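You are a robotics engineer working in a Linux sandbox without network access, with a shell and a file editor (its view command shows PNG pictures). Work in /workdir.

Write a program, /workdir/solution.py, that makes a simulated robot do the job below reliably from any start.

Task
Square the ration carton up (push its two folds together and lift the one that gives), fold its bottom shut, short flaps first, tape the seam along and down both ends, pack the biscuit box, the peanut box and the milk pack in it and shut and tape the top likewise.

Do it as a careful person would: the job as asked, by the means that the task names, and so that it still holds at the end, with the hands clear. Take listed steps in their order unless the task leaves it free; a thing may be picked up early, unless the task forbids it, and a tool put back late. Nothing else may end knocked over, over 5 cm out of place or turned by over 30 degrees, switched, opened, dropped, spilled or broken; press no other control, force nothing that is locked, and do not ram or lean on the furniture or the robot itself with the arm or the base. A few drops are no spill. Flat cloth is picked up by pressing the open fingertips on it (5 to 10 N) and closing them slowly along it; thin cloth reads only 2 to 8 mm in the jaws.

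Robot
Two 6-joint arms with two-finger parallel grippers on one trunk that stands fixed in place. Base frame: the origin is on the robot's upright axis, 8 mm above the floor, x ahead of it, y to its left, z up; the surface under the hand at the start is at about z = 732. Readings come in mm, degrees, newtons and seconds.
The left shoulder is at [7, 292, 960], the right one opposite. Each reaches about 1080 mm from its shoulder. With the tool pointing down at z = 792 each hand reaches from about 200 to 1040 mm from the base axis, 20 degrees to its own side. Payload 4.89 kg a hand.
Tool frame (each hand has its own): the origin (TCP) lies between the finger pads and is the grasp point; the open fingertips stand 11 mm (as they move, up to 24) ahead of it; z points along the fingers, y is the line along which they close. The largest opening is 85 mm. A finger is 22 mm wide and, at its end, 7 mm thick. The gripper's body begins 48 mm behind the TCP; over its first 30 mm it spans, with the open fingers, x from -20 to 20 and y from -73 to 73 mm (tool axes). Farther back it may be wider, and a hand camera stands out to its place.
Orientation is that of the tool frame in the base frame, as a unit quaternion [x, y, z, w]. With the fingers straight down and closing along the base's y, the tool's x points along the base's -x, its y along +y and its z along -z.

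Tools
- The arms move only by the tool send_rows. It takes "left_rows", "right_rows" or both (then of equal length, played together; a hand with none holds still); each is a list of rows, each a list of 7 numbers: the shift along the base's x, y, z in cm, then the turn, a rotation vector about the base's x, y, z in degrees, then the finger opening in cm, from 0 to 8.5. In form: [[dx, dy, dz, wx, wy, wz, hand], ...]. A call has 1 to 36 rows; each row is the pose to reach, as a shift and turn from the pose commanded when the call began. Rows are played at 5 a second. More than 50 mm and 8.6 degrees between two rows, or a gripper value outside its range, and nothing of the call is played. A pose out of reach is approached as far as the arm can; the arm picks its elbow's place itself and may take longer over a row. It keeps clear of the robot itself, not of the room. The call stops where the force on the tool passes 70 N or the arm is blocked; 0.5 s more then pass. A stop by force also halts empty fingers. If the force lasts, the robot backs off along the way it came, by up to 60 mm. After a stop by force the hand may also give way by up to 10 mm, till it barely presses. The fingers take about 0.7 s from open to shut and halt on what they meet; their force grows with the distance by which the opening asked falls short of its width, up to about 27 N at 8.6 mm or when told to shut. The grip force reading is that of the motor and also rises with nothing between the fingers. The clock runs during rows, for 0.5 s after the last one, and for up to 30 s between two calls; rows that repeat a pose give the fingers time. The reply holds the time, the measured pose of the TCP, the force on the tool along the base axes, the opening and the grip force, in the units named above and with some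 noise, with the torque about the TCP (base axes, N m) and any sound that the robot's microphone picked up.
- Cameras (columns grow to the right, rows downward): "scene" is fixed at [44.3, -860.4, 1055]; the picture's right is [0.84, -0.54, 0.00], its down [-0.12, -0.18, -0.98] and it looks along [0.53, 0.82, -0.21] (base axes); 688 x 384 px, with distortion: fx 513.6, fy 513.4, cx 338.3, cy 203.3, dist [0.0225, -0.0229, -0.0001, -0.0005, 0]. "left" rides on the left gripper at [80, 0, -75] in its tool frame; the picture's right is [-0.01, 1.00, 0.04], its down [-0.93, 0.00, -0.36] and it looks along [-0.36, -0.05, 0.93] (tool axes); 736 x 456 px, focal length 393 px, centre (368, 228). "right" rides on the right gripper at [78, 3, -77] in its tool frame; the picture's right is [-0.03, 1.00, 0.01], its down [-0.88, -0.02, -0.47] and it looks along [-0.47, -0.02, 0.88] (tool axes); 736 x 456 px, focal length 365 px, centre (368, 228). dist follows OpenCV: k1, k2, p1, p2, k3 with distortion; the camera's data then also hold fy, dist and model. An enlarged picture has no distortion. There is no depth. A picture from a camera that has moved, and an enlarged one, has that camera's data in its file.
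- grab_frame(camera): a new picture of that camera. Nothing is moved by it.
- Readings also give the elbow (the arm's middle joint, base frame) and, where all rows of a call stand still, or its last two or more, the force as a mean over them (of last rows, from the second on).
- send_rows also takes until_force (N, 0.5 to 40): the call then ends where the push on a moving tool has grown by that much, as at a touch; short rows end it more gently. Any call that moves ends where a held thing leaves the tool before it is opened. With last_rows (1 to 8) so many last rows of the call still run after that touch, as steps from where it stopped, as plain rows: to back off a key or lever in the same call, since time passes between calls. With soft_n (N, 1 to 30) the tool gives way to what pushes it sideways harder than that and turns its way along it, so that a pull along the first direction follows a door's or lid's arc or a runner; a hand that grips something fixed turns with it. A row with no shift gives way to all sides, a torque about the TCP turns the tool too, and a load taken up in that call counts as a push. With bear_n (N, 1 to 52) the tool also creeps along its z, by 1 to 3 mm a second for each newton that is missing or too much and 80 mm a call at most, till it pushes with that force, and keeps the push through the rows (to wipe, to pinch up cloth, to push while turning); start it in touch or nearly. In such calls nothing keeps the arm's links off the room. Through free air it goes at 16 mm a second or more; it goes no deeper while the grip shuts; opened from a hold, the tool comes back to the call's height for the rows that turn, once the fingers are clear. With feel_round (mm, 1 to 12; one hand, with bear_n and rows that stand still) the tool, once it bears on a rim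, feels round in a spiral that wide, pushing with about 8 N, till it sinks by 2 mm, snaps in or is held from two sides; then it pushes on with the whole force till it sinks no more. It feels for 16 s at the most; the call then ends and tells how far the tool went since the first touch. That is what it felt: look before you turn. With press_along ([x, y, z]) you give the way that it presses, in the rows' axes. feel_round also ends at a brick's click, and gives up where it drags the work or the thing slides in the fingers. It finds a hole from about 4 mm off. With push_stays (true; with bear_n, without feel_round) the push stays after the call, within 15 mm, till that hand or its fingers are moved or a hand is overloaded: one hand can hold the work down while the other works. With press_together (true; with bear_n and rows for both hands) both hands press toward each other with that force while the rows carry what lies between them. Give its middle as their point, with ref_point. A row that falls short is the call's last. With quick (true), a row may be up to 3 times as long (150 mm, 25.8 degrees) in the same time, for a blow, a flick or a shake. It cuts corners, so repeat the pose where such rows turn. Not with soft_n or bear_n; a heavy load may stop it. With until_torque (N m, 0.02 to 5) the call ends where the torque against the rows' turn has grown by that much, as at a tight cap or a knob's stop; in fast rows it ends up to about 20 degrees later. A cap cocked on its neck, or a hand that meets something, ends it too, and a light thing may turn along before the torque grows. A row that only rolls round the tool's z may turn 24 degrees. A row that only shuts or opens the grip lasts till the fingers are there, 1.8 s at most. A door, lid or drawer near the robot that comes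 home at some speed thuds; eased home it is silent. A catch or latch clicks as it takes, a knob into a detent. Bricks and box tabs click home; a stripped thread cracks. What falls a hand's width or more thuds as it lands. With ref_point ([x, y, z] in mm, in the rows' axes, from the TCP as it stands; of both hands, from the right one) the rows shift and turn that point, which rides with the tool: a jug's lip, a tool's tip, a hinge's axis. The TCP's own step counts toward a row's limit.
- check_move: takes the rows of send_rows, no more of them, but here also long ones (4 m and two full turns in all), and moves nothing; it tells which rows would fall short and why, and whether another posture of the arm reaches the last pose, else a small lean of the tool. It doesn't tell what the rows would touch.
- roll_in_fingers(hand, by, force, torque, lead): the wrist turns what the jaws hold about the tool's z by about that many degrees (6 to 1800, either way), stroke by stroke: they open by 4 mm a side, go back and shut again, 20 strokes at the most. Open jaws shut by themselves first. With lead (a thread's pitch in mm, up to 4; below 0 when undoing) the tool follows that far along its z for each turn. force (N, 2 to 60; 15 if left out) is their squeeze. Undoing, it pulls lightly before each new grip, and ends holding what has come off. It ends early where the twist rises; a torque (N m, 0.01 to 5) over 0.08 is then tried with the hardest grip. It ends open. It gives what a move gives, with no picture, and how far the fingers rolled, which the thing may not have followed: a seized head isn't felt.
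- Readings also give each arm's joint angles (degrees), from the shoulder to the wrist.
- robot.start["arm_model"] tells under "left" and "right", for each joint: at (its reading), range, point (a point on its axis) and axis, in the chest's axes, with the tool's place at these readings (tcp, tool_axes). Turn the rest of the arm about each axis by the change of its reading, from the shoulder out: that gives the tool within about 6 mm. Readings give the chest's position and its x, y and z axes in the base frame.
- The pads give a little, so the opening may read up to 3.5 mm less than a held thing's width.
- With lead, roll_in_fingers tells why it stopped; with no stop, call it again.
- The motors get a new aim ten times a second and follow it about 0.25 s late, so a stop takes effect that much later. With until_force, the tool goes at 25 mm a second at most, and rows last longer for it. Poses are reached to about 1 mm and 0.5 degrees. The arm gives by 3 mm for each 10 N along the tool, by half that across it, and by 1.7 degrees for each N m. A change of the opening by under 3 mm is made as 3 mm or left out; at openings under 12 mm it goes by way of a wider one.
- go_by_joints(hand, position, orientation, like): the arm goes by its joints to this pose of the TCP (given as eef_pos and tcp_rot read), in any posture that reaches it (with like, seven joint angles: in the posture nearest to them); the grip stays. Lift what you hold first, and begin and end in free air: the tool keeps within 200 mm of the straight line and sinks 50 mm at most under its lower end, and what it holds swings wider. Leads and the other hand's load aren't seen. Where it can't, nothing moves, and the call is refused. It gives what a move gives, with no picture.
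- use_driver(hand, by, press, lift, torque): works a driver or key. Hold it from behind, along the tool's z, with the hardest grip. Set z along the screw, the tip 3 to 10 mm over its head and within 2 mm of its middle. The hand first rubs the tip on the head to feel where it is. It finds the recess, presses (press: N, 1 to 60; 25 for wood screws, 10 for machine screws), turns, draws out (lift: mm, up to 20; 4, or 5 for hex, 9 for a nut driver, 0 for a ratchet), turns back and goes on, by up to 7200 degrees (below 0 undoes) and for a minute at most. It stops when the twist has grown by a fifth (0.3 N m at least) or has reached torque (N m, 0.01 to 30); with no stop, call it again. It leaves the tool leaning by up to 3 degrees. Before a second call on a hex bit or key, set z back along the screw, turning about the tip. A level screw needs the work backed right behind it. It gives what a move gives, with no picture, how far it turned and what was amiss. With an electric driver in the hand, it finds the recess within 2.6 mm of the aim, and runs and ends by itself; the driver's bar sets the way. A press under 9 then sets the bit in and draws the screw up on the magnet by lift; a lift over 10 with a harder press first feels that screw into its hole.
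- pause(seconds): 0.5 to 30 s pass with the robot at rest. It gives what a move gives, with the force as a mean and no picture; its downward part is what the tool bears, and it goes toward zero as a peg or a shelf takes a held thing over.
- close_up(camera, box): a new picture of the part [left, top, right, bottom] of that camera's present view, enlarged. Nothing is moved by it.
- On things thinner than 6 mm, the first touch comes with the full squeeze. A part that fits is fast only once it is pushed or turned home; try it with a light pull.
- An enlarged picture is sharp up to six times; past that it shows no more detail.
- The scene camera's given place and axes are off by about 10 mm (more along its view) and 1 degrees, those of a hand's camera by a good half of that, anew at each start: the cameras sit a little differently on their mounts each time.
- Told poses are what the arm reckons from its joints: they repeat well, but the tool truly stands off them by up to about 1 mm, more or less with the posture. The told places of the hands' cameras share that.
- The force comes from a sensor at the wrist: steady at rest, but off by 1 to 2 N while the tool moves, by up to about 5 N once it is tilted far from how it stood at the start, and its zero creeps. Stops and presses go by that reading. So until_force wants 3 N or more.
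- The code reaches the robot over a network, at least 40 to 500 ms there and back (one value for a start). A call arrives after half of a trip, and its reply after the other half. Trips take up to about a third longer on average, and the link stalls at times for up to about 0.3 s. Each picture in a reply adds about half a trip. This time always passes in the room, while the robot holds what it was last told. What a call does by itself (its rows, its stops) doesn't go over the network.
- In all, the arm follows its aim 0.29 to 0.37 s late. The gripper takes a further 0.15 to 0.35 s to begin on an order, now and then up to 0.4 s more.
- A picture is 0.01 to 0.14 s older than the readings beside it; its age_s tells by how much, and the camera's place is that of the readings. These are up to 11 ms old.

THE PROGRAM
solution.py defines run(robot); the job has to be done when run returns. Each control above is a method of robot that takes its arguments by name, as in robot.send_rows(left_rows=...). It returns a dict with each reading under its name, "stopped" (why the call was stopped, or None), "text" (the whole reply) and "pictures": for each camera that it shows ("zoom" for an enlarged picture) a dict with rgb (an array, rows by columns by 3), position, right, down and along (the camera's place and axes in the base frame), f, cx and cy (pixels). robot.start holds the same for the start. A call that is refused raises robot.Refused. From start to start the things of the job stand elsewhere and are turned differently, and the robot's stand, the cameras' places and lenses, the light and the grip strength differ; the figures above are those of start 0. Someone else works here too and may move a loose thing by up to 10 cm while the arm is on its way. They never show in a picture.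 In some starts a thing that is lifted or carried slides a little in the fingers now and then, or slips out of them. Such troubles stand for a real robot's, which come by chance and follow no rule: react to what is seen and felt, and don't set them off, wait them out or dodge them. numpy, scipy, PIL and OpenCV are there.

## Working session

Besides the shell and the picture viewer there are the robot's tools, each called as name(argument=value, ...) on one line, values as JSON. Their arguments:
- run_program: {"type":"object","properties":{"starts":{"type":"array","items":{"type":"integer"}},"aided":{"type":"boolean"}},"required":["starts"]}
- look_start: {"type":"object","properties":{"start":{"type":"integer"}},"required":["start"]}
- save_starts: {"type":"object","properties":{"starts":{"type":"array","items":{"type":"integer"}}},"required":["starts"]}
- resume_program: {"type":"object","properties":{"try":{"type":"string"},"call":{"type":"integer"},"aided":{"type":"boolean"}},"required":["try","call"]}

Start 0 reads:
clock: 0.0
left_eef_pos: [556.4, 69.7, 1024.6]
left_tcp_rot: [-0.001, 1.0, 0.0, 0.0]
left_ft_force: [0.0, 0.0, 0.0]
left_ft_torque: [0.0, 0.0, 0.0]
left_gripper_width: 85.2
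left_gripper_force: 0.0
left_joint angles: [22.5, 15.6, 0.0, 89.6, 105.2, 90.0, 22.5]
left_elbow: [163.0, 370.0, 1369.0]
right_eef_pos: [469.1, -379.6, 1092.6]
right_tcp_rot: [-0.001, 1.0, 0.0, 0.0]
right_ft_force: [0.0, 0.0, 0.0]
right_ft_torque: [0.0, 0.0, 0.0]
right_gripper_width: 85.2
right_gripper_force: 0.1
right_joint angles: [-13.5, -13.9, 0.0, 109.4, 95.5, 90.0, -13.5]
right_elbow: [-36.8, -390.1, 1373.0]
chest position: [-0.1, 0.2, 960.1]
chest axes: [[1.0, 0.0005, 0.0], [-0.0005, 1.0, 0.0], [0.0, 0.0, 1.0]]
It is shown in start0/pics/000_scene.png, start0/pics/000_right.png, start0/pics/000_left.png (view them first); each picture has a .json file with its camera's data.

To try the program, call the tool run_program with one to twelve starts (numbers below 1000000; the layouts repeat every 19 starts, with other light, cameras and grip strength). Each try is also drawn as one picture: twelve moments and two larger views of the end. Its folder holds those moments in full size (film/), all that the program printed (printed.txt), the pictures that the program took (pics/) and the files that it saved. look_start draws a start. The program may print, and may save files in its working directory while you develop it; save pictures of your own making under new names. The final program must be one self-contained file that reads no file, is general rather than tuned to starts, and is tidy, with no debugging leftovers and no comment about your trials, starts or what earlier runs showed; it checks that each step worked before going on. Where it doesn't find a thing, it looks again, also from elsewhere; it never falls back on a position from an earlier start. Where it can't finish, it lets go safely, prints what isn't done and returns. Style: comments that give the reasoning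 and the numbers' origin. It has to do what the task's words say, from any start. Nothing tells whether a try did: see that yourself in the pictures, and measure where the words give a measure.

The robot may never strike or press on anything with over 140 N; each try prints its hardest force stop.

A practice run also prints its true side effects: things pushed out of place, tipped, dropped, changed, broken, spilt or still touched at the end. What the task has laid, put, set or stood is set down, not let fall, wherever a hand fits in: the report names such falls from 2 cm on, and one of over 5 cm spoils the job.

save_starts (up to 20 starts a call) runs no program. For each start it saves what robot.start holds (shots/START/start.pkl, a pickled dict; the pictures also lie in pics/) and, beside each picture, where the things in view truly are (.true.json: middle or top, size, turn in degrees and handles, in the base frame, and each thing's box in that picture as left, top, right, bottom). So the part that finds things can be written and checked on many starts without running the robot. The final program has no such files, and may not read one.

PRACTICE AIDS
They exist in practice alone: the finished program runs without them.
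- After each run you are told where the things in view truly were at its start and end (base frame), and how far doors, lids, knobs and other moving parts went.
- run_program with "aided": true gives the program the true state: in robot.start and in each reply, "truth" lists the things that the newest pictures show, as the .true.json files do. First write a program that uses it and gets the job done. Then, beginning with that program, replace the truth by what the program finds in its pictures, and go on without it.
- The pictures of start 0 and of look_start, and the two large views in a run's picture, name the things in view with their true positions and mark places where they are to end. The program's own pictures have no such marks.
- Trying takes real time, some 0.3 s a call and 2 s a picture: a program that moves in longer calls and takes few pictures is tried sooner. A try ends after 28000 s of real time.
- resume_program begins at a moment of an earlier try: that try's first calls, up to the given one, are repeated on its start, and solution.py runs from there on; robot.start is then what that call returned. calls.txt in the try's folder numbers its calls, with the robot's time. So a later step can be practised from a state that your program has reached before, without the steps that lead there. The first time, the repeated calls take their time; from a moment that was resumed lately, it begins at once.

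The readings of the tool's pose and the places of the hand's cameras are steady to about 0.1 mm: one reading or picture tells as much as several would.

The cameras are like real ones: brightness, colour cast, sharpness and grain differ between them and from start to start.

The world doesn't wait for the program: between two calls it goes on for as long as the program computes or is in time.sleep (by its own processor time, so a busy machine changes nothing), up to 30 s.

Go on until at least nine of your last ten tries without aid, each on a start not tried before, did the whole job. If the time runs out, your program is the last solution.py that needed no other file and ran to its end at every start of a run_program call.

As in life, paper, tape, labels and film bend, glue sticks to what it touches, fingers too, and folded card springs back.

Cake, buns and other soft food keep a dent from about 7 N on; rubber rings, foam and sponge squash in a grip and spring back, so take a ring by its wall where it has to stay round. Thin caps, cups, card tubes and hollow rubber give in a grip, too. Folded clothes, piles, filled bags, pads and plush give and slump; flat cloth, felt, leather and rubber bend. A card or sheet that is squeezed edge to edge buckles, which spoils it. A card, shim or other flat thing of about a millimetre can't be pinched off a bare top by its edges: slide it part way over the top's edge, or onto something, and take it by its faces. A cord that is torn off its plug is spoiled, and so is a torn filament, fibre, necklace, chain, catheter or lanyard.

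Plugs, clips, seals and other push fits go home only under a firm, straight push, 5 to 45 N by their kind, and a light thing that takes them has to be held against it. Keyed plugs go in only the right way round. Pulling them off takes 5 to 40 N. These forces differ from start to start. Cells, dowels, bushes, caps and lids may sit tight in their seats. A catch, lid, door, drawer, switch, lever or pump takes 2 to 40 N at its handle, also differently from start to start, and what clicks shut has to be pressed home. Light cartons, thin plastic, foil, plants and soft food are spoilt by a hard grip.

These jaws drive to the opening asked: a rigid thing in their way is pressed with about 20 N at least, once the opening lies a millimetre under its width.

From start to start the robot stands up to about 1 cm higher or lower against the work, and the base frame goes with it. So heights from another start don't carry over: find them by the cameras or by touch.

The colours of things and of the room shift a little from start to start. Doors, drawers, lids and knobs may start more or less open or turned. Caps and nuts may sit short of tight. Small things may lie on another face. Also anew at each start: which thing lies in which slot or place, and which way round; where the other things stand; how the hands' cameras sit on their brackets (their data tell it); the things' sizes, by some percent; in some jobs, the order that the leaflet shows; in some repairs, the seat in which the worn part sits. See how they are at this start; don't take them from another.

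```bash
cd /workdir && ls -laR . | head -60 && for f in start0/pics/*.json; do echo $f; cat $f; echo; done; nproc; free -g; python3 --version
```

```text
.:
total 16
drwxr-xr-x  4 agent agent 4096 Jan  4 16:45 .
drwxr-xr-x 22 root  root  4096 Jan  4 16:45 ..
drwxr-xr-x  2 agent agent 4096 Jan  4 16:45 pics
drwxr-xr-x  3 agent agent 4096 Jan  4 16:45 start0

./pics:
total 8
drwxr-xr-x 2 agent agent 4096 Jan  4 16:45 .
drwxr-xr-x 4 agent agent 4096 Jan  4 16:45 ..

./start0:
total 12
drwxr-xr-x 3 agent agent 4096 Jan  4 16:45 .
drwxr-xr-x 4 agent agent 4096 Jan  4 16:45 ..
drwxr-xr-x 2 agent agent 4096 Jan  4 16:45 pics

./start0/pics:
total 1164
drwxr-xr-x 2 agent agent   4096 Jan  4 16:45 .
drwxr-xr-x 3 agent agent   4096 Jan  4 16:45 ..
-rw-r--r-- 1 agent agent    194 Jan  1  1970 000_left.json
-rw-r--r-- 1 agent agent 367886 Jan  1  1970 000_left.png
-rw-r--r-- 1 agent agent    199 Jan  1  1970 000_right.json
-rw-r--r-- 1 agent agent 393743 Jan  1  1970 000_right.png
-rw-r--r-- 1 agent agent    276 Jan  1  1970 000_scene.json
-rw-r--r-- 1 agent agent 403018 Jan  1  1970 000_scene.png
start0/pics/000_left.json
{"position": [477.4, 69.8, 1100.6], "right": [0.0115, 0.999, -0.0426], "down": [0.9337, 0.0046, 0.3581], "along": [0.358, -0.0439, -0.9327], "f": 393.2, "cx": 368.0, "cy": 228.0, "age_s": 0.015}
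start0/pics/000_right.json
{"position": [390.3, -376.8, 1169.5], "right": [0.0248, 0.9997, -0.0065], "down": [0.8847, -0.0189, 0.4658], "along": [0.4655, -0.0174, -0.8849], "f": 365.3, "cx": 368.0, "cy": 228.0, "age_s": 0.021}
start0/pics/000_scene.json
{"position": [44.3, -860.4, 1055.0], "right": [0.8397, -0.5431, 0.0], "down": [-0.1153, -0.1782, -0.9772], "along": [0.5307, 0.8205, -0.2122], "f": 513.6, "cx": 338.3, "cy": 203.3, "fy": 513.4, "dist": [0.0225, -0.0229, -0.0001, -0.0005, 0], "model": "radial", "age_s": 0.049}
2
               total        used        free      shared  buff/cache   available
Mem:               3           0           3           0           0           3
Swap:              0           0           0
Python 3.13.15
```

View /workdir/start0/pics/000_scene.png

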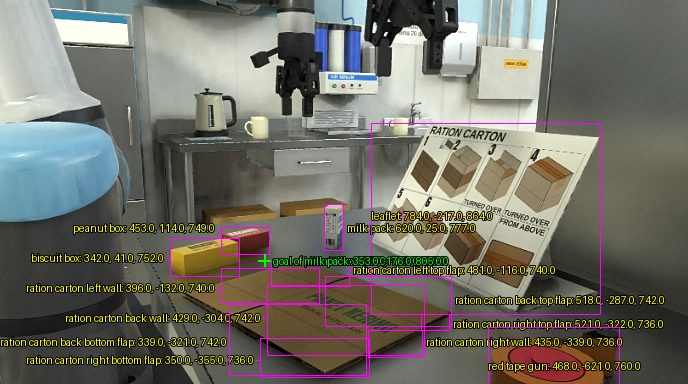

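View /workdir/start0/pics/000_right.png

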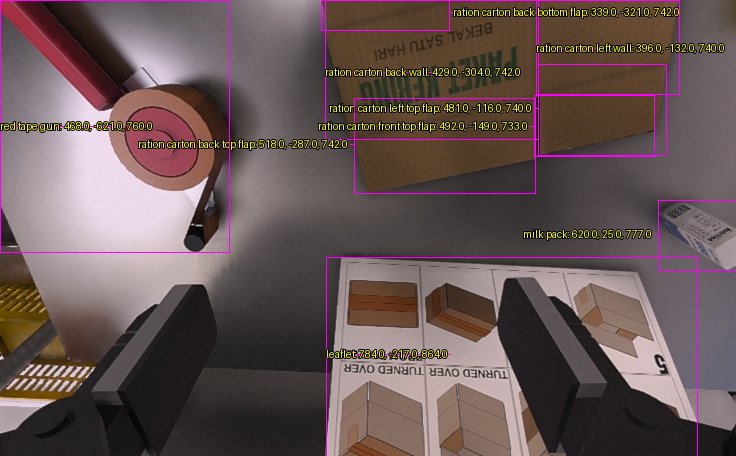

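View /workdir/start0/pics/000_left.png

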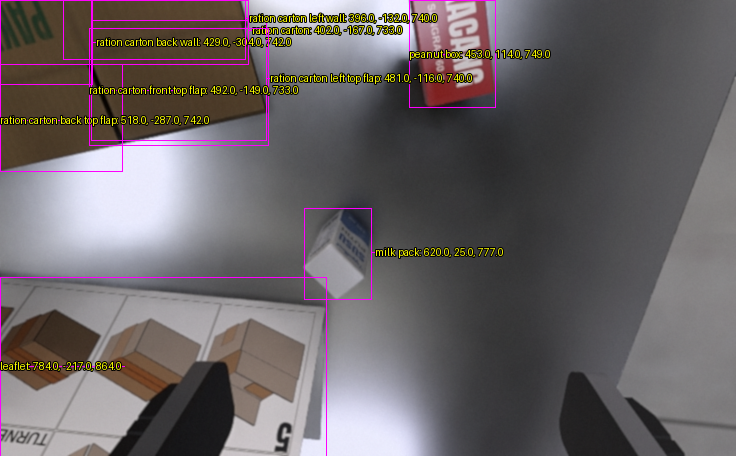

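save_starts(starts=[0,1,2,3,4,5,6,7,8,9,10,11,12,13,14,15,16,17,18])

```text
shots/0: start.pkl, pics/000_scene.true.json, pics/000_right.true.json, pics/000_left.true.json
shots/1: start.pkl, pics/000_scene.true.json, pics/000_right.true.json, pics/000_left.true.json
shots/2: start.pkl, pics/000_scene.true.json, pics/000_right.true.json, pics/000_left.true.json
shots/3: start.pkl, pics/000_scene.true.json, pics/000_right.true.json, pics/000_left.true.json
shots/4: start.pkl, pics/000_scene.true.json, pics/000_right.true.json, pics/000_left.true.json
shots/5: start.pkl, pics/000_scene.true.json, pics/000_right.true.json, pics/000_left.true.json
shots/6: start.pkl, pics/000_scene.true.json, pics/000_right.true.json, pics/000_left.true.json
shots/7: start.pkl, pics/000_scene.true.json, pics/000_right.true.json, pics/000_left.true.json
shots/8: start.pkl, pics/000_scene.true.json, pics/000_right.true.json, pics/000_left.true.json
shots/9: start.pkl, pics/000_scene.true.json, pics/000_right.true.json, pics/000_left.true.json
shots/10: start.pkl, pics/000_scene.true.json, pics/000_right.true.json, pics/000_left.true.json
shots/11: start.pkl, pics/000_scene.true.json, pics/000_right.true.json, pics/000_left.true.json
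shots/12: start.pkl, pics/000_scene.true.json, pics/000_right.true.json, pics/000_left.true.json
shots/13: start.pkl, pics/000_scene.true.json, pics/000_right.true.json, pics/000_left.true.json
shots/14: start.pkl, pics/000_scene.true.json, pics/000_right.true.json, pics/000_left.true.json
shots/15: start.pkl, pics/000_scene.true.json, pics/000_right.true.json, pics/000_left.true.json
shots/16: start.pkl, pics/000_scene.true.json, pics/000_right.true.json, pics/000_left.true.json
shots/17: start.pkl, pics/000_scene.true.json, pics/000_right.true.json, pics/000_left.true.json
shots/18: start.pkl, pics/000_scene.true.json, pics/000_right.true.json, pics/000_left.true.json
```

```bash
cd /workdir && ls -R shots/0; cat shots/0/pics/000_scene.true.json; echo; python3 -c "
import pickle
d=pickle.load(open('shots/0/start.pkl','rb'))
for k,v in d.items():
    if k=='pictures':
        for c,p in v.items(): print(c,{a:(b if a!='rgb' else b.shape) for a,b in p.items()})
    else: print(k,':',v)
"; pip list 2>/dev/null
```

```text
shots/0:
pics
start.pkl

shots/0/pics:
000_left.json
000_left.png
000_left.true.json
000_right.json
000_right.png
000_right.true.json
000_scene.json
000_scene.png
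000_scene.true.json
{"time_s": 0.0, "things": [{"name": "ration carton", "centre": [402.0, -167.0, 733.0], "size": [210.0, 111.0, 4.0], "yaw": -79.0, "tilt": 0, "foot_top_z": [731.0, 735.0]}, {"name": "biscuit box", "centre": [342.0, 41.0, 752.0], "size": [118.0, 47.0, 41.0], "yaw": 13.0, "tilt": 0, "foot_top_z": [731.0, 773.0], "box": [170, 238, 239, 276]}, {"name": "ration carton inside", "top": [353.0, -176.0, 805.0], "size": [198.0, 128.0], "yaw": -79.0}, {"name": "peanut box", "centre": [453.0, 114.0, 749.0], "size": [88.0, 52.0, 35.0], "yaw": 12.0, "tilt": 0, "foot_top_z": [731.0, 767.0], "box": [221, 227, 269, 254]}, {"name": "milk pack", "centre": [620.0, 25.0, 777.0], "size": [39.0, 31.0, 91.0], "yaw": 42.0, "tilt": 0, "foot_top_z": [731.0, 822.0], "box": [324, 204, 343, 250]}, {"name": "ration carton left top flap", "centre": [481.0, -116.0, 740.0], "handles": [[508.0, -110.0, 740.0]], "moves": "turns", "axis": [-0.19, 0.98, -0.03], "pivot": [446.0, -122.0, 740.0], "now": 0.0, "shut_open": [90.0, 0.0], "box": [271, 261, 349, 286]}, {"name": "ration carton right wall", "centre": [435.0, -339.0, 736.0], "moves": "turns", "axis": [-0.98, -0.19, 0.0], "pivot": [422.0, -270.0, 735.0], "now": 2.0, "shut_open": [90.0, 0.0], "box": [368, 330, 422, 357]}, {"name": "ration carton back wall", "centre": [429.0, -304.0, 742.0], "moves": "turns", "axis": [-0.98, -0.19, 0.0], "pivot": [449.0, -407.0, 740.0], "now": 178.0, "shut_open": [90.0, 0.0], "box": [267, 285, 424, 355]}, {"name": "ration carton right top flap", "centre": [521.0, -322.0, 736.0], "handles": [[548.0, -317.0, 736.0]], "moves": "turns", "axis": [0.19, -0.98, 0.03], "pivot": [486.0, -329.0, 736.0], "now": -0.0, "shut_open": [90.0, 0.0], "box": [421, 314, 449, 330]}, {"name": "ration carton back top flap", "centre":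 [518.0, -287.0, 742.0], "handles": [[545.0, -281.0, 742.0]], "moves": "turns", "axis": [-0.19, 0.98, 0.0], "pivot": [483.0, -293.0, 742.0], "now": 0.0, "shut_open": [90.0, 0.0], "box": [325, 276, 451, 326]}, {"name": "ration carton front top flap", "centre": [492.0, -149.0, 733.0], "handles": [[519.0, -144.0, 733.0]], "moves": "turns", "axis": [0.19, -0.98, 0.0], "pivot": [457.0, -156.0, 733.0], "now": 0.0, "shut_open": [90.0, 0.0]}, {"name": "ration carton right bottom flap", "centre": [350.0, -355.0, 736.0], "handles": [[319.0, -338.0, 735.0]], "moves": "turns", "axis": [-0.19, 0.98, -0.03], "pivot": [385.0, -348.0, 736.0], "now": -0.0, "shut_open": [90.0, 0.0], "box": [260, 338, 369, 377]}, {"name": "ration carton back bottom flap", "centre": [339.0, -321.0, 742.0], "handles": [[319.0, -360.0, 742.0]], "moves": "turns", "axis": [0.19, -0.98, 0.0], "pivot": [374.0, -315.0, 742.0], "now": 0.0, "shut_open": [90.0, 0.0], "box": [229, 304, 366, 375]}, {"name": "ration carton left wall", "centre": [396.0, -132.0, 740.0], "moves": "turns", "axis": [-0.98, -0.19, 0.0], "pivot": [409.0, -201.0, 740.0], "now": 2.0, "shut_open": [90.0, 0.0], "box": [221, 268, 319, 303]}, {"name": "red tape gun", "centre": [468.0, -621.0, 760.0], "size": [307.0, 125.0, 58.0], "yaw": 32.0, "tilt": 0, "foot_top_z": [731.0, 789.0], "handles": [[397.0, -685.0, 760.0]], "box": [488, 327, 619, 407]}, {"name": "leaflet", "centre": [784.0, -217.0, 864.0], "size": [420.0, 193.0, 265.0], "yaw": -95.0, "tilt": 0, "foot_top_z": [731.0, 997.0], "box": [371, 123, 600, 314]}]}
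stopped : None
text : clock: 0.0
left_eef_pos: [556.4, 69.7, 1024.6]
left_tcp_rot: [-0.001, 1.0, 0.0, 0.0]
left_ft_force: [0.0, 0.0, 0.0]
left_ft_torque: [0.0, 0.0, 0.0]
left_gripper_width: 85.2
left_gripper_force: 0.0
left_joint angles: [22.5, 15.6, 0.0, 89.6, 105.2, 90.0, 22.5]
left_elbow: [163.0, 370.0, 1369.0]
right_eef_pos: [469.1, -379.6, 1092.6]
right_tcp_rot: [-0.001, 1.0, 0.0, 0.0]
right_ft_force: [0.0, 0.0, 0.0]
right_ft_torque: [0.0, 0.0, 0.0]
right_gripper_width: 85.2
right_gripper_force: 0.1
right_joint angles: [-13.5, -13.9, 0.0, 109.4, 95.5, 90.0, -13.5]
right_elbow: [-36.8, -390.1, 1373.0]
chest position: [-0.1, 0.2, 960.1]
chest axes: [[1.0, 0.0005, 0.0], [-0.0005, 1.0, 0.0], [0.0, 0.0, 1.0]]
clock : 0.0
left_eef_pos : [556.4, 69.7, 1024.6]
left_tcp_rot : [-0.001, 1.0, 0.0, 0.0]
left_ft_force : [0.0, 0.0, 0.0]
left_ft_torque : [0.0, 0.0, 0.0]
left_gripper_width : 85.2
left_gripper_force : 0.0
left_joint angles : [22.5, 15.6, 0.0, 89.6, 105.2, 90.0, 22.5]
left_elbow : [163.0, 370.0, 1369.0]
right_eef_pos : [469.1, -379.6, 1092.6]
right_tcp_rot : [-0.001, 1.0, 0.0, 0.0]
right_ft_force : [0.0, 0.0, 0.0]
right_ft_torque : [0.0, 0.0, 0.0]
right_gripper_width : 85.2
right_gripper_force : 0.1
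right_joint angles : [-13.5, -13.9, 0.0, 109.4, 95.5, 90.0, -13.5]
right_elbow : [-36.8, -390.1, 1373.0]
chest position : [-0.1, 0.2, 960.1]
chest axes : [[1.0, 0.0005, 0.0], [-0.0005, 1.0, 0.0], [0.0, 0.0, 1.0]]
scene {'position': array([  44.3, -860.4, 1055. ]), 'right': array([ 0.8397, -0.5431,  0.    ]), 'down': array([-0.1153, -0.1782, -0.9772]), 'along': array([ 0.5307,  0.8205, -0.2122]), 'f': 513.6, 'cx': 338.3, 'cy': 203.3, 'fy': 513.4, 'dist': array([ 0.0225, -0.0229, -0.0001, -0.0005,  0.    ]), 'model': 'radial', 'age_s': 0.049, 'rgb': (384, 688, 3)}
right {'position': array([ 390.3, -376.8, 1169.5]), 'right': array([ 0.0248,  0.9997, -0.0065]), 'down': array([ 0.8847, -0.0189,  0.4658]), 'along': array([ 0.4655, -0.0174, -0.8849]), 'f': 365.3, 'cx': 368.0, 'cy': 228.0, 'age_s': 0.021, 'rgb': (456, 736, 3)}
left {'position': array([ 477.4,   69.8, 1100.6]), 'right': array([ 0.0115,  0.999 , -0.0426]), 'down': array([0.9337, 0.0046, 0.3581]), 'along': array([ 0.358 , -0.0439, -0.9327]), 'f': 393.2, 'cx': 368.0, 'cy': 228.0, 'age_s': 0.015, 'rgb': (456, 736, 3)}
arm_model : {'left': {'at': [22.48, 15.61, 0.0, 89.58, 105.21, 90.0, 22.53], 'range': [[-170.0, 170.0], [-95.0, 112.0], [0.0, 0.0], [2.0, 164.0], [-66.0, 273.0], [-170.0, 170.0], [-175.0, 175.0]], 'point': [[60.0, 420.0, 0.0], [7.2, 292.5, 0.0], [7.2, 292.5, 0.0], [163.0, 369.8, 409.3], [512.6, 225.2, 306.6], [464.0, 107.8, 306.6], [556.4, 69.6, 206.7]], 'axis': [[0.0, 0.0, -1.0], [0.3823, 0.924, 0.0], [0.0, 0.0, 0.0], [0.3823, 0.924, 0.0], [-0.3823, -0.924, 0.0], [0.924, -0.3823, 0.0004], [-0.0004, 0.0001, 1.0]], 'slides': [False, False, False, False, False, False, False], 'tcp': [556.5, 69.6, 64.6], 'tool_axes': [[-1.0, -0.0009, -0.0004], [-0.0009, 1.0, -0.0001], [0.0004, -0.0001, -1.0]]}, 'right': {'at':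 [-13.45, -13.87, 0.0, 109.41, 95.53, 89.96, -13.48], 'range': [[-170.0, 170.0], [-95.0, 112.0], [0.0, 0.0], [2.0, 164.0], [-66.0, 273.0], [-170.0, 170.0], [-175.0, 175.0]], 'point': [[60.0, -420.0, 0.0], [92.1, -285.8, 0.0], [92.1, -285.8, 0.0], [-37.4, -389.5, 412.6], [342.0, -480.3, 374.8], [371.6, -356.7, 374.8], [468.8, -379.9, 274.8]], 'axis': [[0.0, 0.0, 1.0], [0.2326, 0.9726, 0.0], [0.0, 0.0, 0.0], [0.2326, 0.9726, 0.0], [-0.2326, -0.9726, 0.0], [-0.9726, 0.2326, 0.0002], [0.0, 0.0008, -1.0]], 'slides': [False, False, False, False, False, False, False], 'tcp': [468.8, -379.8, 132.7], 'tool_axes': [[-1.0, -0.0005, 0.0], [-0.0005, 1.0, 0.0008], [0.0, 0.0008, -1.0]]}}
```

View /workdir/shots/0/pics/000_scene.png

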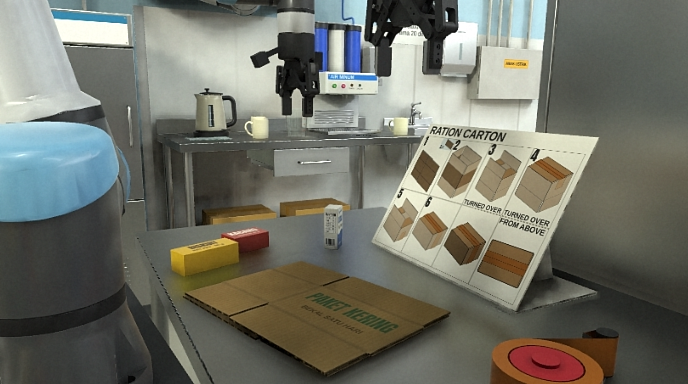

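```bash
cd /workdir && mkdir -p dev && python3 -c "
import pickle, json, numpy as np
from PIL import Image
for s in range(19):
    d=pickle.load(open(f'shots/{s}/start.pkl','rb'))
    T={}
    for c in ['scene','left','right']:
        for t in json.load(open(f'shots/{s}/pics/000_{c}.true.json'))['things']: T[t['name']]=t
    print('---',s,'L',d['left_eef_pos'],d['left_tcp_rot'],'R',d['right_eef_pos'],d['right_tcp_rot'], 'scene',d['pictures']['scene']['position'],d['pictures']['scene']['f'],d['pictures']['scene']['rgb'].shape,d['pictures']['left']['rgb'].shape,d['pictures']['left']['f'],d['pictures']['right']['f'], d['chest position'])
    for n in ['ration carton','ration carton inside','biscuit box','peanut box','milk pack','red tape gun','leaflet']:
        if n in T: print('   ',n,{k:v for k,v in T[n].items() if k not in('name','box')})
    print('    others',[n for n in T if not n.startswith('ration') and n not in ['biscuit box','peanut box','milk pack','red tape gun','leaflet']])
ims=[Image.open(f'shots/{s}/pics/000_scene.png').resize((516,288)) for s in range(19)]
W=Image.new('RGB',(516*4,288*5))
for i,im in enumerate(ims): W.paste(im,((i%4)*516,(i//4)*288))
W.save('dev/all_scene.png')
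"
```

```text
--- 0 L [556.4, 69.7, 1024.6] [-0.001, 1.0, 0.0, 0.0] R [469.1, -379.6, 1092.6] [-0.001, 1.0, 0.0, 0.0] scene [  44.3 -860.4 1055. ] 513.6 (384, 688, 3) (456, 736, 3) 393.2 365.3 [-0.1, 0.2, 960.1]
    ration carton {'centre': [402.0, -167.0, 733.0], 'size': [210.0, 111.0, 4.0], 'yaw': -79.0, 'tilt': 0, 'foot_top_z': [731.0, 735.0]}
    ration carton inside {'top': [353.0, -176.0, 805.0], 'size': [198.0, 128.0], 'yaw': -79.0}
    biscuit box {'centre': [342.0, 41.0, 752.0], 'size': [118.0, 47.0, 41.0], 'yaw': 13.0, 'tilt': 0, 'foot_top_z': [731.0, 773.0]}
    peanut box {'centre': [453.0, 114.0, 749.0], 'size': [88.0, 52.0, 35.0], 'yaw': 12.0, 'tilt': 0, 'foot_top_z': [731.0, 767.0]}
    milk pack {'centre': [620.0, 25.0, 777.0], 'size': [39.0, 31.0, 91.0], 'yaw': 42.0, 'tilt': 0, 'foot_top_z': [731.0, 822.0]}
    red tape gun {'centre': [468.0, -621.0, 760.0], 'size': [307.0, 125.0, 58.0], 'yaw': 32.0, 'tilt': 0, 'foot_top_z': [731.0, 789.0], 'handles': [[397.0, -685.0, 760.0]]}
    leaflet {'centre': [784.0, -217.0, 864.0], 'size': [420.0, 193.0, 265.0], 'yaw': -95.0, 'tilt': 0, 'foot_top_z': [731.0, 997.0]}
    others []
--- 1 L [584.9, 155.9, 1053.7] [0.0, 1.0, 0.0, 0.0] R [551.9, -255.1, 1089.3] [0.0, 1.0, 0.0, 0.0] scene [ 146.9  527.5 1148.9] 515.8 (384, 688, 3) (456, 736, 3) 406.6 444.3 [0.2, -0.1, 960.2]
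    ration carton {'centre': [738.0, -180.0, 745.0], 'size': [210.0, 111.0, 4.0], 'yaw': -101.0, 'tilt': 0, 'foot_top_z': [743.0, 746.0]}
    ration carton inside {'top': [690.0, -171.0, 816.0], 'size': [198.0, 128.0], 'yaw': -101.0}
    biscuit box {'centre': [773.0, 168.0, 763.0], 'size': [114.0, 46.0, 40.0], 'yaw': 63.0, 'tilt': 0, 'foot_top_z': [743.0, 783.0]}
    peanut box {'centre': [739.0, 0.0, 760.0], 'size': [84.0, 50.0, 34.0], 'yaw': 74.0, 'tilt': 0, 'foot_top_z': [743.0, 777.0]}
    milk pack {'centre': [610.0, 94.0, 790.0], 'size': [38.0, 31.0, 95.0], 'yaw': -119.0, 'tilt': 0, 'foot_top_z': [743.0, 837.0]}
    others []
--- 2 L [535.3, 165.5, 1054.2] [0.001, 1.0, 0.0, 0.0] R [537.3, -328.1, 1088.3] [0.002, 1.0, 0.001, 0.0] scene [ 236.3 -768.7 1101.8] 537.8 (384, 688, 3) (456, 736, 3) 411.0 379.6 [0.0, 0.2, 960.0]
    ration carton {'centre': [646.0, -164.0, 744.0], 'size': [210.0, 111.0, 4.0], 'yaw': -23.0, 'tilt': 0, 'foot_top_z': [742.0, 746.0]}
    ration carton inside {'top': [627.0, -210.0, 816.0], 'size': [198.0, 128.0], 'yaw': -23.0}
    biscuit box {'centre': [537.0, 94.0, 761.0], 'size': [110.0, 44.0, 38.0], 'yaw': 79.0, 'tilt': 0, 'foot_top_z': [742.0, 780.0]}
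    peanut box {'centre': [704.0, 208.0, 758.0], 'size': [81.0, 48.0, 32.0], 'yaw': -176.0, 'tilt': 0, 'foot_top_z': [742.0, 775.0]}
    milk pack {'centre': [670.0, 80.0, 788.0], 'size': [40.0, 32.0, 91.0], 'yaw': -14.0, 'tilt': 0, 'foot_top_z': [742.0, 834.0]}
    red tape gun {'centre': [649.0, -475.0, 771.0], 'size': [307.0, 125.0, 58.0], 'yaw': -25.0, 'tilt': 0, 'foot_top_z': [742.0, 800.0], 'handles': [[557.0, -451.0, 771.0]]}
    others []
--- 3 L [601.5, 235.6, 1126.0] [0.0, 1.0, 0.0, 0.0] R [527.3, -190.4, 1037.6] [0.0, 1.0, 0.0, 0.0] scene [ 260.6  121.6 1735.2] 488.3 (384, 688, 3) (456, 736, 3) 408.3 421.1 [0.1, 0.1, 960.1]
    ration carton {'centre': [454.0, -103.0, 751.0], 'size': [210.0, 111.0, 4.0], 'yaw': -116.0, 'tilt': 0, 'foot_top_z': [749.0, 752.0]}
    ration carton inside {'top': [410.0, -81.0, 822.0], 'size': [198.0, 128.0], 'yaw': -116.0}
    biscuit box {'centre': [398.0, 207.0, 768.0], 'size': [110.0, 44.0, 38.0], 'yaw': -48.0, 'tilt': 0, 'foot_top_z': [749.0, 787.0]}
    peanut box {'centre': [505.0, 220.0, 765.0], 'size': [81.0, 48.0, 32.0], 'yaw': 44.0, 'tilt': 0, 'foot_top_z': [749.0, 781.0]}
    milk pack {'centre': [429.0, 64.0, 795.0], 'size': [39.0, 31.0, 92.0], 'yaw': 29.0, 'tilt': 0, 'foot_top_z': [749.0, 841.0]}
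    red tape gun {'centre': [544.0, -523.0, 778.0], 'size': [307.0, 125.0, 58.0], 'yaw': -11.0, 'tilt': 0, 'foot_top_z': [749.0, 807.0], 'handles': [[449.0, -522.0, 778.0]]}
    leaflet {'centre': [772.0, -84.0, 881.0], 'size': [420.0, 193.0, 265.0], 'yaw': -87.0, 'tilt': 0, 'foot_top_z': [749.0, 1014.0]}
    others []
--- 4 L [543.8, 136.0, 1058.8] [0.0, 1.0, -0.001, 0.0] R [646.6, -412.5, 1024.1] [0.0, 1.0, 0.0, 0.0] scene [ 452.3 -154.1 1776.1] 481.8 (384, 688, 3) (456, 736, 3) 439.1 385.3 [-0.1, -0.0, 960.1]
    ration carton {'centre': [665.0, -163.0, 743.0], 'size': [210.0, 111.0, 4.0], 'yaw': -117.0, 'tilt': 0, 'foot_top_z': [741.0, 745.0]}
    ration carton inside {'top': [621.0, -141.0, 815.0], 'size': [198.0, 128.0], 'yaw': -117.0}
    biscuit box {'centre': [578.0, 8.0, 762.0], 'size': [121.0, 48.0, 42.0], 'yaw': 9.0, 'tilt': 0, 'foot_top_z': [741.0, 783.0]}
    peanut box {'centre': [635.0, 165.0, 759.0], 'size': [90.0, 53.0, 36.0], 'yaw': 126.0, 'tilt': 0, 'foot_top_z': [741.0, 777.0]}
    milk pack {'centre': [809.0, 79.0, 789.0], 'size': [39.0, 31.0, 96.0], 'yaw': 66.0, 'tilt': 0, 'foot_top_z': [741.0, 837.0]}
    red tape gun {'centre': [657.0, -584.0, 770.0], 'size': [307.0, 125.0, 58.0], 'yaw': 63.0, 'tilt': 0, 'foot_top_z': [741.0, 799.0], 'handles': [[630.0, -676.0, 770.0]]}
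    leaflet {'centre': [990.0, -264.0, 874.0], 'size': [420.0, 193.0, 265.0], 'yaw': -92.0, 'tilt': 0, 'foot_top_z': [741.0, 1007.0]}
    others []
--- 5 L [545.1, 131.6, 1024.4] [-0.001, 1.0, 0.0, 0.0] R [556.7, -366.8, 1115.2] [0.0, 1.0, 0.001, 0.002] scene [  13.9  729.6 1352.1] 505.6 (384, 688, 3) (456, 736, 3) 436.2 358.2 [0.0, -0.2, 960.1]
    ration carton {'centre': [781.0, -180.0, 746.0], 'size': [210.0, 111.0, 4.0], 'yaw': -98.0, 'tilt': 0, 'foot_top_z': [744.0, 748.0]}
    ration carton inside {'top': [732.0, -173.0, 818.0], 'size': [198.0, 128.0], 'yaw': -98.0}
    biscuit box {'centre': [741.0, 51.0, 766.0], 'size': [124.0, 50.0, 43.0], 'yaw': 26.0, 'tilt': 0, 'foot_top_z': [744.0, 787.0]}
    peanut box {'centre': [741.0, 138.0, 762.0], 'size': [92.0, 54.0, 37.0], 'yaw': 30.0, 'tilt': 0, 'foot_top_z': [744.0, 781.0]}
    milk pack {'centre': [588.0, 161.0, 792.0], 'size': [42.0, 34.0, 96.0], 'yaw': -180.0, 'tilt': 0, 'foot_top_z': [744.0, 840.0]}
    others []
--- 6 L [637.0, 188.0, 1035.1] [0.0, 1.0, 0.0, 0.001] R [486.1, -278.7, 1111.3] [0.0, 1.0, 0.0, 0.0] scene [ 134.9  857.6 1316.6] 515.8 (384, 688, 3) (456, 736, 3) 378.9 420.9 [-0.0, 0.1, 960.1]
    ration carton {'centre': [741.0, -181.0, 737.0], 'size': [210.0, 111.0, 4.0], 'yaw': -106.0, 'tilt': 0, 'foot_top_z': [735.0, 739.0]}
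    ration carton inside {'top': [694.0, -167.0, 809.0], 'size': [198.0, 128.0], 'yaw': -106.0}
    biscuit box {'centre': [849.0, 151.0, 756.0], 'size': [117.0, 47.0, 41.0], 'yaw': -143.0, 'tilt': 0, 'foot_top_z': [735.0, 776.0]}
    peanut box {'centre': [710.0, 21.0, 752.0], 'size': [86.0, 51.0, 35.0], 'yaw': -140.0, 'tilt': 0, 'foot_top_z': [735.0, 770.0]}
    milk pack {'centre': [733.0, 185.0, 779.0], 'size': [39.0, 31.0, 88.0], 'yaw': 35.0, 'tilt': 0, 'foot_top_z': [735.0, 823.0]}
    others []
--- 7 L [552.3, 95.7, 1116.0] [0.0, 1.0, 0.0, 0.0] R [586.4, -375.4, 1081.6] [0.0, 1.0, -0.001, 0.001] scene [-153.4  720.6 1304.7] 520.9 (384, 688, 3) (456, 736, 3) 365.1 366.2 [0.0, -0.0, 960.1]
    ration carton {'centre': [699.0, -213.0, 737.0], 'size': [210.0, 111.0, 4.0], 'yaw': -121.0, 'tilt': 0, 'foot_top_z': [735.0, 739.0]}
    ration carton inside {'top': [657.0, -187.0, 809.0], 'size': [198.0, 128.0], 'yaw': -121.0}
    biscuit box {'centre': [608.0, 204.0, 755.0], 'size': [117.0, 47.0, 41.0], 'yaw': -91.0, 'tilt': 0, 'foot_top_z': [735.0, 776.0]}
    peanut box {'centre': [828.0, -49.0, 752.0], 'size': [87.0, 51.0, 35.0], 'yaw': -117.0, 'tilt': 0, 'foot_top_z': [735.0, 770.0]}
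    milk pack {'centre': [709.0, -28.0, 786.0], 'size': [38.0, 31.0, 102.0], 'yaw': 4.0, 'tilt': 0, 'foot_top_z': [735.0, 837.0]}
    others []
--- 8 L [556.5, 68.0, 1064.8] [0.001, 1.0, 0.0, 0.0] R [586.1, -414.4, 1034.8] [0.0, 1.0, 0.0, 0.0] scene [ 164.5 -924.7 1105. ] 493.4 (384, 688, 3) (456, 736, 3) 408.2 360.8 [0.1, 0.2, 959.8]
    ration carton inside {'top': [287.0, -179.0, 814.0], 'size': [198.0, 128.0], 'yaw': -62.0}
    biscuit box {'centre': [295.0, 42.0, 760.0], 'size': [109.0, 44.0, 38.0], 'yaw': 102.0, 'tilt': 0, 'foot_top_z': [741.0, 779.0]}
    peanut box {'centre': [484.0, -13.0, 757.0], 'size': [81.0, 47.0, 32.0], 'yaw': 70.0, 'tilt': 0, 'foot_top_z': [741.0, 773.0]}
    milk pack {'centre': [392.0, 218.0, 792.0], 'size': [42.0, 34.0, 102.0], 'yaw': 155.0, 'tilt': 0, 'foot_top_z': [741.0, 843.0]}
    red tape gun {'centre': [538.0, -613.0, 770.0], 'size': [307.0, 125.0, 58.0], 'yaw': 19.0, 'tilt': 0, 'foot_top_z': [741.0, 799.0], 'handles': [[456.0, -661.0, 770.0]]}
    leaflet {'centre': [729.0, -161.0, 873.0], 'size': [420.0, 193.0, 265.0], 'yaw': -72.0, 'tilt': 0, 'foot_top_z': [741.0, 1006.0]}
    others []
--- 9 L [535.9, 163.9, 1096.1] [0.001, 1.0, 0.0, 0.0] R [560.8, -419.5, 1040.5] [0.0, 1.0, -0.001, 0.001] scene [ 168.7 -838.4 1113.4] 542.1 (384, 688, 3) (456, 736, 3) 366.4 435.7 [-0.1, -0.0, 959.9]
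    ration carton {'centre': [664.0, -227.0, 739.0], 'size': [210.0, 111.0, 4.0], 'yaw': -91.0, 'tilt': 0, 'foot_top_z': [737.0, 741.0]}
    ration carton inside {'top': [614.0, -226.0, 811.0], 'size': [198.0, 128.0], 'yaw': -91.0}
    biscuit box {'centre': [840.0, 89.0, 756.0], 'size': [108.0, 43.0, 38.0], 'yaw': -165.0, 'tilt': 0, 'foot_top_z': [737.0, 775.0]}
    peanut box {'centre': [834.0, 228.0, 754.0], 'size': [80.0, 47.0, 32.0], 'yaw': 133.0, 'tilt': 0, 'foot_top_z': [737.0, 770.0]}
    milk pack {'centre': [739.0, 8.0, 788.0], 'size': [43.0, 35.0, 100.0], 'yaw': -100.0, 'tilt': 0, 'foot_top_z': [737.0, 838.0]}
    red tape gun {'centre': [660.0, -577.0, 766.0], 'size': [307.0, 125.0, 58.0], 'yaw': -25.0, 'tilt': 0, 'foot_top_z': [737.0, 795.0], 'handles': [[568.0, -552.0, 766.0]]}
    others []
--- 10 L [597.5, 258.8, 1127.8] [0.001, 1.0, -0.001, -0.001] R [617.4, -257.0, 1036.2] [0.0, 1.0, 0.0, 0.0] scene [  844.9 -1242.4  1325.3] 520.9 (384, 688, 3) (456, 736, 3) 358.7 373.3 [0.1, 0.1, 960.1]
    ration carton {'centre': [795.0, -145.0, 751.0], 'size': [210.0, 111.0, 4.0], 'yaw': -55.0, 'tilt': 0, 'foot_top_z': [749.0, 753.0]}
    ration carton inside {'top': [754.0, -174.0, 823.0], 'size': [198.0, 128.0], 'yaw': -55.0}
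    biscuit box {'centre': [776.0, 142.0, 770.0], 'size': [116.0, 46.0, 40.0], 'yaw': -137.0, 'tilt': 0, 'foot_top_z': [749.0, 790.0]}
    peanut box {'centre': [643.0, 93.0, 767.0], 'size': [86.0, 50.0, 34.0], 'yaw': 66.0, 'tilt': 0, 'foot_top_z': [749.0, 784.0]}
    milk pack {'centre': [814.0, 63.0, 798.0], 'size': [42.0, 34.0, 97.0], 'yaw': -16.0, 'tilt': 0, 'foot_top_z': [749.0, 847.0]}
    others []
--- 11 L [541.2, 146.2, 1070.1] [0.001, 1.0, 0.0, 0.0] R [582.0, -358.3, 1068.5] [0.0, 1.0, -0.001, 0.001] scene [ 201.5 -757.4 1452.4] 531.4 (384, 688, 3) (456, 736, 3) 406.8 433.6 [-0.0, 0.1, 960.0]
    ration carton {'centre': [456.0, -147.0, 737.0], 'size': [210.0, 111.0, 4.0], 'yaw': -78.0, 'tilt': 0, 'foot_top_z': [735.0, 739.0]}
    ration carton inside {'top': [407.0, -157.0, 809.0], 'size': [198.0, 128.0], 'yaw': -78.0}
    biscuit box {'centre': [401.0, 203.0, 755.0], 'size': [115.0, 46.0, 40.0], 'yaw': -81.0, 'tilt': 0, 'foot_top_z': [735.0, 775.0]}
    peanut box {'centre': [333.0, 54.0, 752.0], 'size': [85.0, 50.0, 34.0], 'yaw': -35.0, 'tilt': 0, 'foot_top_z': [735.0, 769.0]}
    milk pack {'centre': [440.0, 66.0, 784.0], 'size': [38.0, 31.0, 97.0], 'yaw': -97.0, 'tilt': 0, 'foot_top_z': [735.0, 833.0]}
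    red tape gun {'centre': [529.0, -539.0, 764.0], 'size': [307.0, 125.0, 58.0], 'yaw': 34.0, 'tilt': 0, 'foot_top_z': [735.0, 793.0], 'handles': [[461.0, -605.0, 764.0]]}
    leaflet {'centre': [797.0, -205.0, 868.0], 'size': [420.0, 193.0, 265.0], 'yaw': -80.0, 'tilt': 0, 'foot_top_z': [735.0, 1000.0]}
    others []
--- 12 L [526.8, 190.9, 1070.3] [0.001, 1.0, 0.0, 0.0] R [563.7, -257.6, 1107.4] [0.001, 1.0, 0.0, 0.0] scene [ 135.6   23.6 1726.3] 520.9 (384, 688, 3) (456, 736, 3) 365.0 368.3 [-0.1, 0.1, 959.9]
    ration carton {'centre': [509.0, -122.0, 736.0], 'size': [210.0, 111.0, 4.0], 'yaw': -131.0, 'tilt': 0, 'foot_top_z': [734.0, 738.0]}
    ration carton inside {'top': [471.0, -90.0, 808.0], 'size': [198.0, 128.0], 'yaw': -131.0}
    biscuit box {'centre': [447.0, 98.0, 756.0], 'size': [122.0, 49.0, 42.0], 'yaw': 138.0, 'tilt': 0, 'foot_top_z': [734.0, 777.0]}
    peanut box {'centre': [590.0, 196.0, 752.0], 'size': [90.0, 53.0, 36.0], 'yaw': -171.0, 'tilt': 0, 'foot_top_z': [734.0, 770.0]}
    milk pack {'centre': [530.0, 24.0, 783.0], 'size': [37.0, 30.0, 97.0], 'yaw': -23.0, 'tilt': 0, 'foot_top_z': [734.0, 831.0]}
    red tape gun {'centre': [417.0, -499.0, 763.0], 'size': [307.0, 125.0, 58.0], 'yaw': 14.0, 'tilt': 0, 'foot_top_z': [734.0, 792.0], 'handles': [[331.0, -539.0, 763.0]]}
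    leaflet {'centre': [760.0, -280.0, 867.0], 'size': [420.0, 193.0, 265.0], 'yaw': -94.0, 'tilt': 0, 'foot_top_z': [734.0, 1000.0]}
    others []
--- 13 L [491.9, 268.5, 1091.4] [0.0, 1.0, 0.0, 0.0] R [592.4, -192.9, 1041.2] [0.0, 1.0, 0.0, 0.0] scene [ 170.1 -714.5 1272.7] 504.9 (384, 688, 3) (456, 736, 3) 423.4 395.2 [0.1, -0.0, 960.1]
    ration carton {'centre': [467.0, -33.0, 740.0], 'size': [210.0, 111.0, 4.0], 'yaw': -78.0, 'tilt': 0, 'foot_top_z': [739.0, 742.0]}
    ration carton inside {'top': [418.0, -43.0, 812.0], 'size': [198.0, 128.0], 'yaw': -78.0}
    biscuit box {'centre': [319.0, 208.0, 757.0], 'size': [107.0, 43.0, 37.0], 'yaw': -51.0, 'tilt': 0, 'foot_top_z': [739.0, 776.0]}
    peanut box {'centre': [518.0, 230.0, 754.0], 'size': [79.0, 47.0, 32.0], 'yaw': 138.0, 'tilt': 0, 'foot_top_z': [739.0, 770.0]}
    milk pack {'centre': [405.0, 137.0, 789.0], 'size': [39.0, 31.0, 100.0], 'yaw': -30.0, 'tilt': 0, 'foot_top_z': [739.0, 839.0]}
    red tape gun {'centre': [558.0, -414.0, 768.0], 'size': [307.0, 125.0, 58.0], 'yaw': 52.0, 'tilt': 0, 'foot_top_z': [739.0, 797.0], 'handles': [[514.0, -499.0, 768.0]]}
    leaflet {'centre': [837.0, -31.0, 871.0], 'size': [420.0, 193.0, 265.0], 'yaw': -82.0, 'tilt': 0, 'foot_top_z': [739.0, 1004.0]}
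    others []
--- 14 L [530.8, 179.7, 1117.6] [0.0, 1.0, -0.001, 0.0] R [643.6, -419.3, 1047.3] [0.0, 1.0, 0.001, 0.0] scene [ -19.7 -795.7 1155. ] 503.4 (384, 688, 3) (456, 736, 3) 406.1 428.6 [0.1, -0.1, 959.9]
    ration carton {'centre': [406.0, -149.0, 743.0], 'size': [210.0, 111.0, 4.0], 'yaw': -90.0, 'tilt': 0, 'foot_top_z': [741.0, 744.0]}
    ration carton inside {'top': [357.0, -149.0, 814.0], 'size': [198.0, 128.0], 'yaw': -90.0}
    biscuit box {'centre': [404.0, 81.0, 762.0], 'size': [120.0, 48.0, 42.0], 'yaw': 180.0, 'tilt': 0, 'foot_top_z': [741.0, 783.0]}
    peanut box {'centre': [384.0, 188.0, 759.0], 'size': [89.0, 52.0, 36.0], 'yaw': -155.0, 'tilt': 0, 'foot_top_z': [741.0, 776.0]}
    milk pack {'centre': [528.0, 101.0, 788.0], 'size': [38.0, 30.0, 95.0], 'yaw': 40.0, 'tilt': 0, 'foot_top_z': [741.0, 836.0]}
    red tape gun {'centre': [497.0, -602.0, 770.0], 'size': [307.0, 125.0, 58.0], 'yaw': -54.0, 'tilt': 0, 'foot_top_z': [741.0, 799.0], 'handles': [[428.0, -536.0, 770.0]]}
    leaflet {'centre': [774.0, -97.0, 873.0], 'size': [420.0, 193.0, 265.0], 'yaw': -102.0, 'tilt': 0, 'foot_top_z': [741.0, 1006.0]}
    others []
--- 15 L [531.0, 178.8, 1124.9] [0.0, 1.0, 0.0, 0.0] R [639.4, -383.6, 1116.4] [0.0, 1.0, 0.0, 0.0] scene [ 224.4  659.9 1102.7] 510.7 (384, 688, 3) (456, 736, 3) 433.9 403.8 [-0.1, 0.0, 960.1]
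    ration carton {'centre': [643.0, -154.0, 741.0], 'size': [210.0, 111.0, 4.0], 'yaw': -92.0, 'tilt': 0, 'foot_top_z': [739.0, 743.0]}
    ration carton inside {'top': [594.0, -153.0, 813.0], 'size': [198.0, 128.0], 'yaw': -92.0}
    biscuit box {'centre': [739.0, 184.0, 758.0], 'size': [106.0, 43.0, 37.0], 'yaw': 7.0, 'tilt': 0, 'foot_top_z': [739.0, 776.0]}
    peanut box {'centre': [756.0, 61.0, 755.0], 'size': [79.0, 46.0, 31.0], 'yaw': -12.0, 'tilt': 0, 'foot_top_z': [739.0, 771.0]}
    milk pack {'centre': [866.0, 105.0, 790.0], 'size': [43.0, 34.0, 101.0], 'yaw': 177.0, 'tilt': 0, 'foot_top_z': [739.0, 840.0]}
    red tape gun {'centre': [627.0, -614.0, 768.0], 'size': [307.0, 125.0, 58.0], 'yaw': 1.0, 'tilt': 0, 'foot_top_z': [739.0, 797.0], 'handles': [[534.0, -634.0, 768.0]]}
    leaflet {'centre': [923.0, -281.0, 872.0], 'size': [420.0, 193.0, 265.0], 'yaw': -83.0, 'tilt': 0, 'foot_top_z': [739.0, 1005.0]}
    others []
--- 16 L [584.5, 132.3, 1036.7] [0.0, 1.0, 0.0, 0.0] R [558.8, -467.8, 1060.8] [0.0, 1.0, 0.0, 0.0] scene [ 279.7 -959.5 1100. ] 502.1 (384, 688, 3) (456, 736, 3) 446.9 443.7 [0.0, 0.0, 959.9]
    ration carton {'centre': [501.0, -210.0, 741.0], 'size': [210.0, 111.0, 4.0], 'yaw': -113.0, 'tilt': 0, 'foot_top_z': [739.0, 743.0]}
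    ration carton inside {'top': [456.0, -191.0, 813.0], 'size': [198.0, 128.0], 'yaw': -113.0}
    biscuit box {'centre': [307.0, -36.0, 759.0], 'size': [111.0, 44.0, 39.0], 'yaw': 111.0, 'tilt': 0, 'foot_top_z': [739.0, 778.0]}
    peanut box {'centre': [377.0, 222.0, 756.0], 'size': [82.0, 48.0, 33.0], 'yaw': 44.0, 'tilt': 0, 'foot_top_z': [739.0, 772.0]}
    milk pack {'centre': [424.0, 64.0, 786.0], 'size': [43.0, 35.0, 92.0], 'yaw': -26.0, 'tilt': 0, 'foot_top_z': [739.0, 832.0]}
    red tape gun {'centre': [621.0, -595.0, 768.0], 'size': [307.0, 125.0, 58.0], 'yaw': -27.0, 'tilt': 0, 'foot_top_z': [739.0, 797.0], 'handles': [[530.0, -569.0, 768.0]]}
    leaflet {'centre': [776.0, -167.0, 872.0], 'size': [420.0, 193.0, 265.0], 'yaw': -88.0, 'tilt': 0, 'foot_top_z': [739.0, 1005.0]}
    others []
--- 17 L [594.8, 160.1, 1030.7] [0.001, 1.0, -0.001, 0.001] R [574.0, -375.9, 1107.4] [0.0, 1.0, 0.0, 0.0] scene [ 215.6 -314.1 1722.3] 403.1 (384, 688, 3) (456, 736, 3) 365.9 390.2 [-0.0, -0.1, 960.1]
    ration carton {'centre': [356.0, -122.0, 734.0], 'size': [210.0, 111.0, 4.0], 'yaw': -103.0, 'tilt': 0, 'foot_top_z': [732.0, 736.0]}
    ration carton inside {'top': [308.0, -111.0, 806.0], 'size': [198.0, 128.0], 'yaw': -103.0}
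    biscuit box {'centre': [571.0, 226.0, 754.0], 'size': [124.0, 50.0, 43.0], 'yaw': -110.0, 'tilt': 0, 'foot_top_z': [732.0, 775.0]}
    peanut box {'centre': [406.0, 87.0, 751.0], 'size': [92.0, 54.0, 37.0], 'yaw': 162.0, 'tilt': 0, 'foot_top_z': [732.0, 769.0]}
    milk pack {'centre': [559.0, 4.0, 777.0], 'size': [38.0, 30.0, 90.0], 'yaw': -70.0, 'tilt': 0, 'foot_top_z': [732.0, 822.0]}
    red tape gun {'centre': [516.0, -553.0, 761.0], 'size': [307.0, 125.0, 58.0], 'yaw': -27.0, 'tilt': 0, 'foot_top_z': [732.0, 790.0], 'handles': [[424.0, -527.0, 761.0]]}
    leaflet {'centre': [779.0, -215.0, 865.0], 'size': [420.0, 193.0, 265.0], 'yaw': -104.0, 'tilt': 0, 'foot_top_z': [732.0, 998.0]}
    others []
--- 18 L [528.4, 186.5, 1078.6] [-0.001, 1.0, -0.001, 0.0] R [510.0, -232.4, 1090.7] [0.0, 1.0, 0.0, 0.0] scene [ 266.8  677.  1114.7] 515.8 (384, 688, 3) (456, 736, 3) 450.4 392.4 [-0.2, -0.1, 960.0]
    ration carton {'centre': [635.0, -167.0, 735.0], 'size': [210.0, 111.0, 4.0], 'yaw': -94.0, 'tilt': 0, 'foot_top_z': [733.0, 737.0]}
    ration carton inside {'top': [585.0, -164.0, 807.0], 'size': [198.0, 128.0], 'yaw': -94.0}
    biscuit box {'centre': [585.0, 118.0, 754.0], 'size': [117.0, 47.0, 41.0], 'yaw': -30.0, 'tilt': 0, 'foot_top_z': [733.0, 774.0]}
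    peanut box {'centre': [751.0, 172.0, 751.0], 'size': [86.0, 51.0, 35.0], 'yaw': 2.0, 'tilt': 0, 'foot_top_z': [733.0, 768.0]}
    milk pack {'centre': [832.0, -67.0, 781.0], 'size': [40.0, 32.0, 95.0], 'yaw': -40.0, 'tilt': 0, 'foot_top_z': [733.0, 829.0]}
    others []
```

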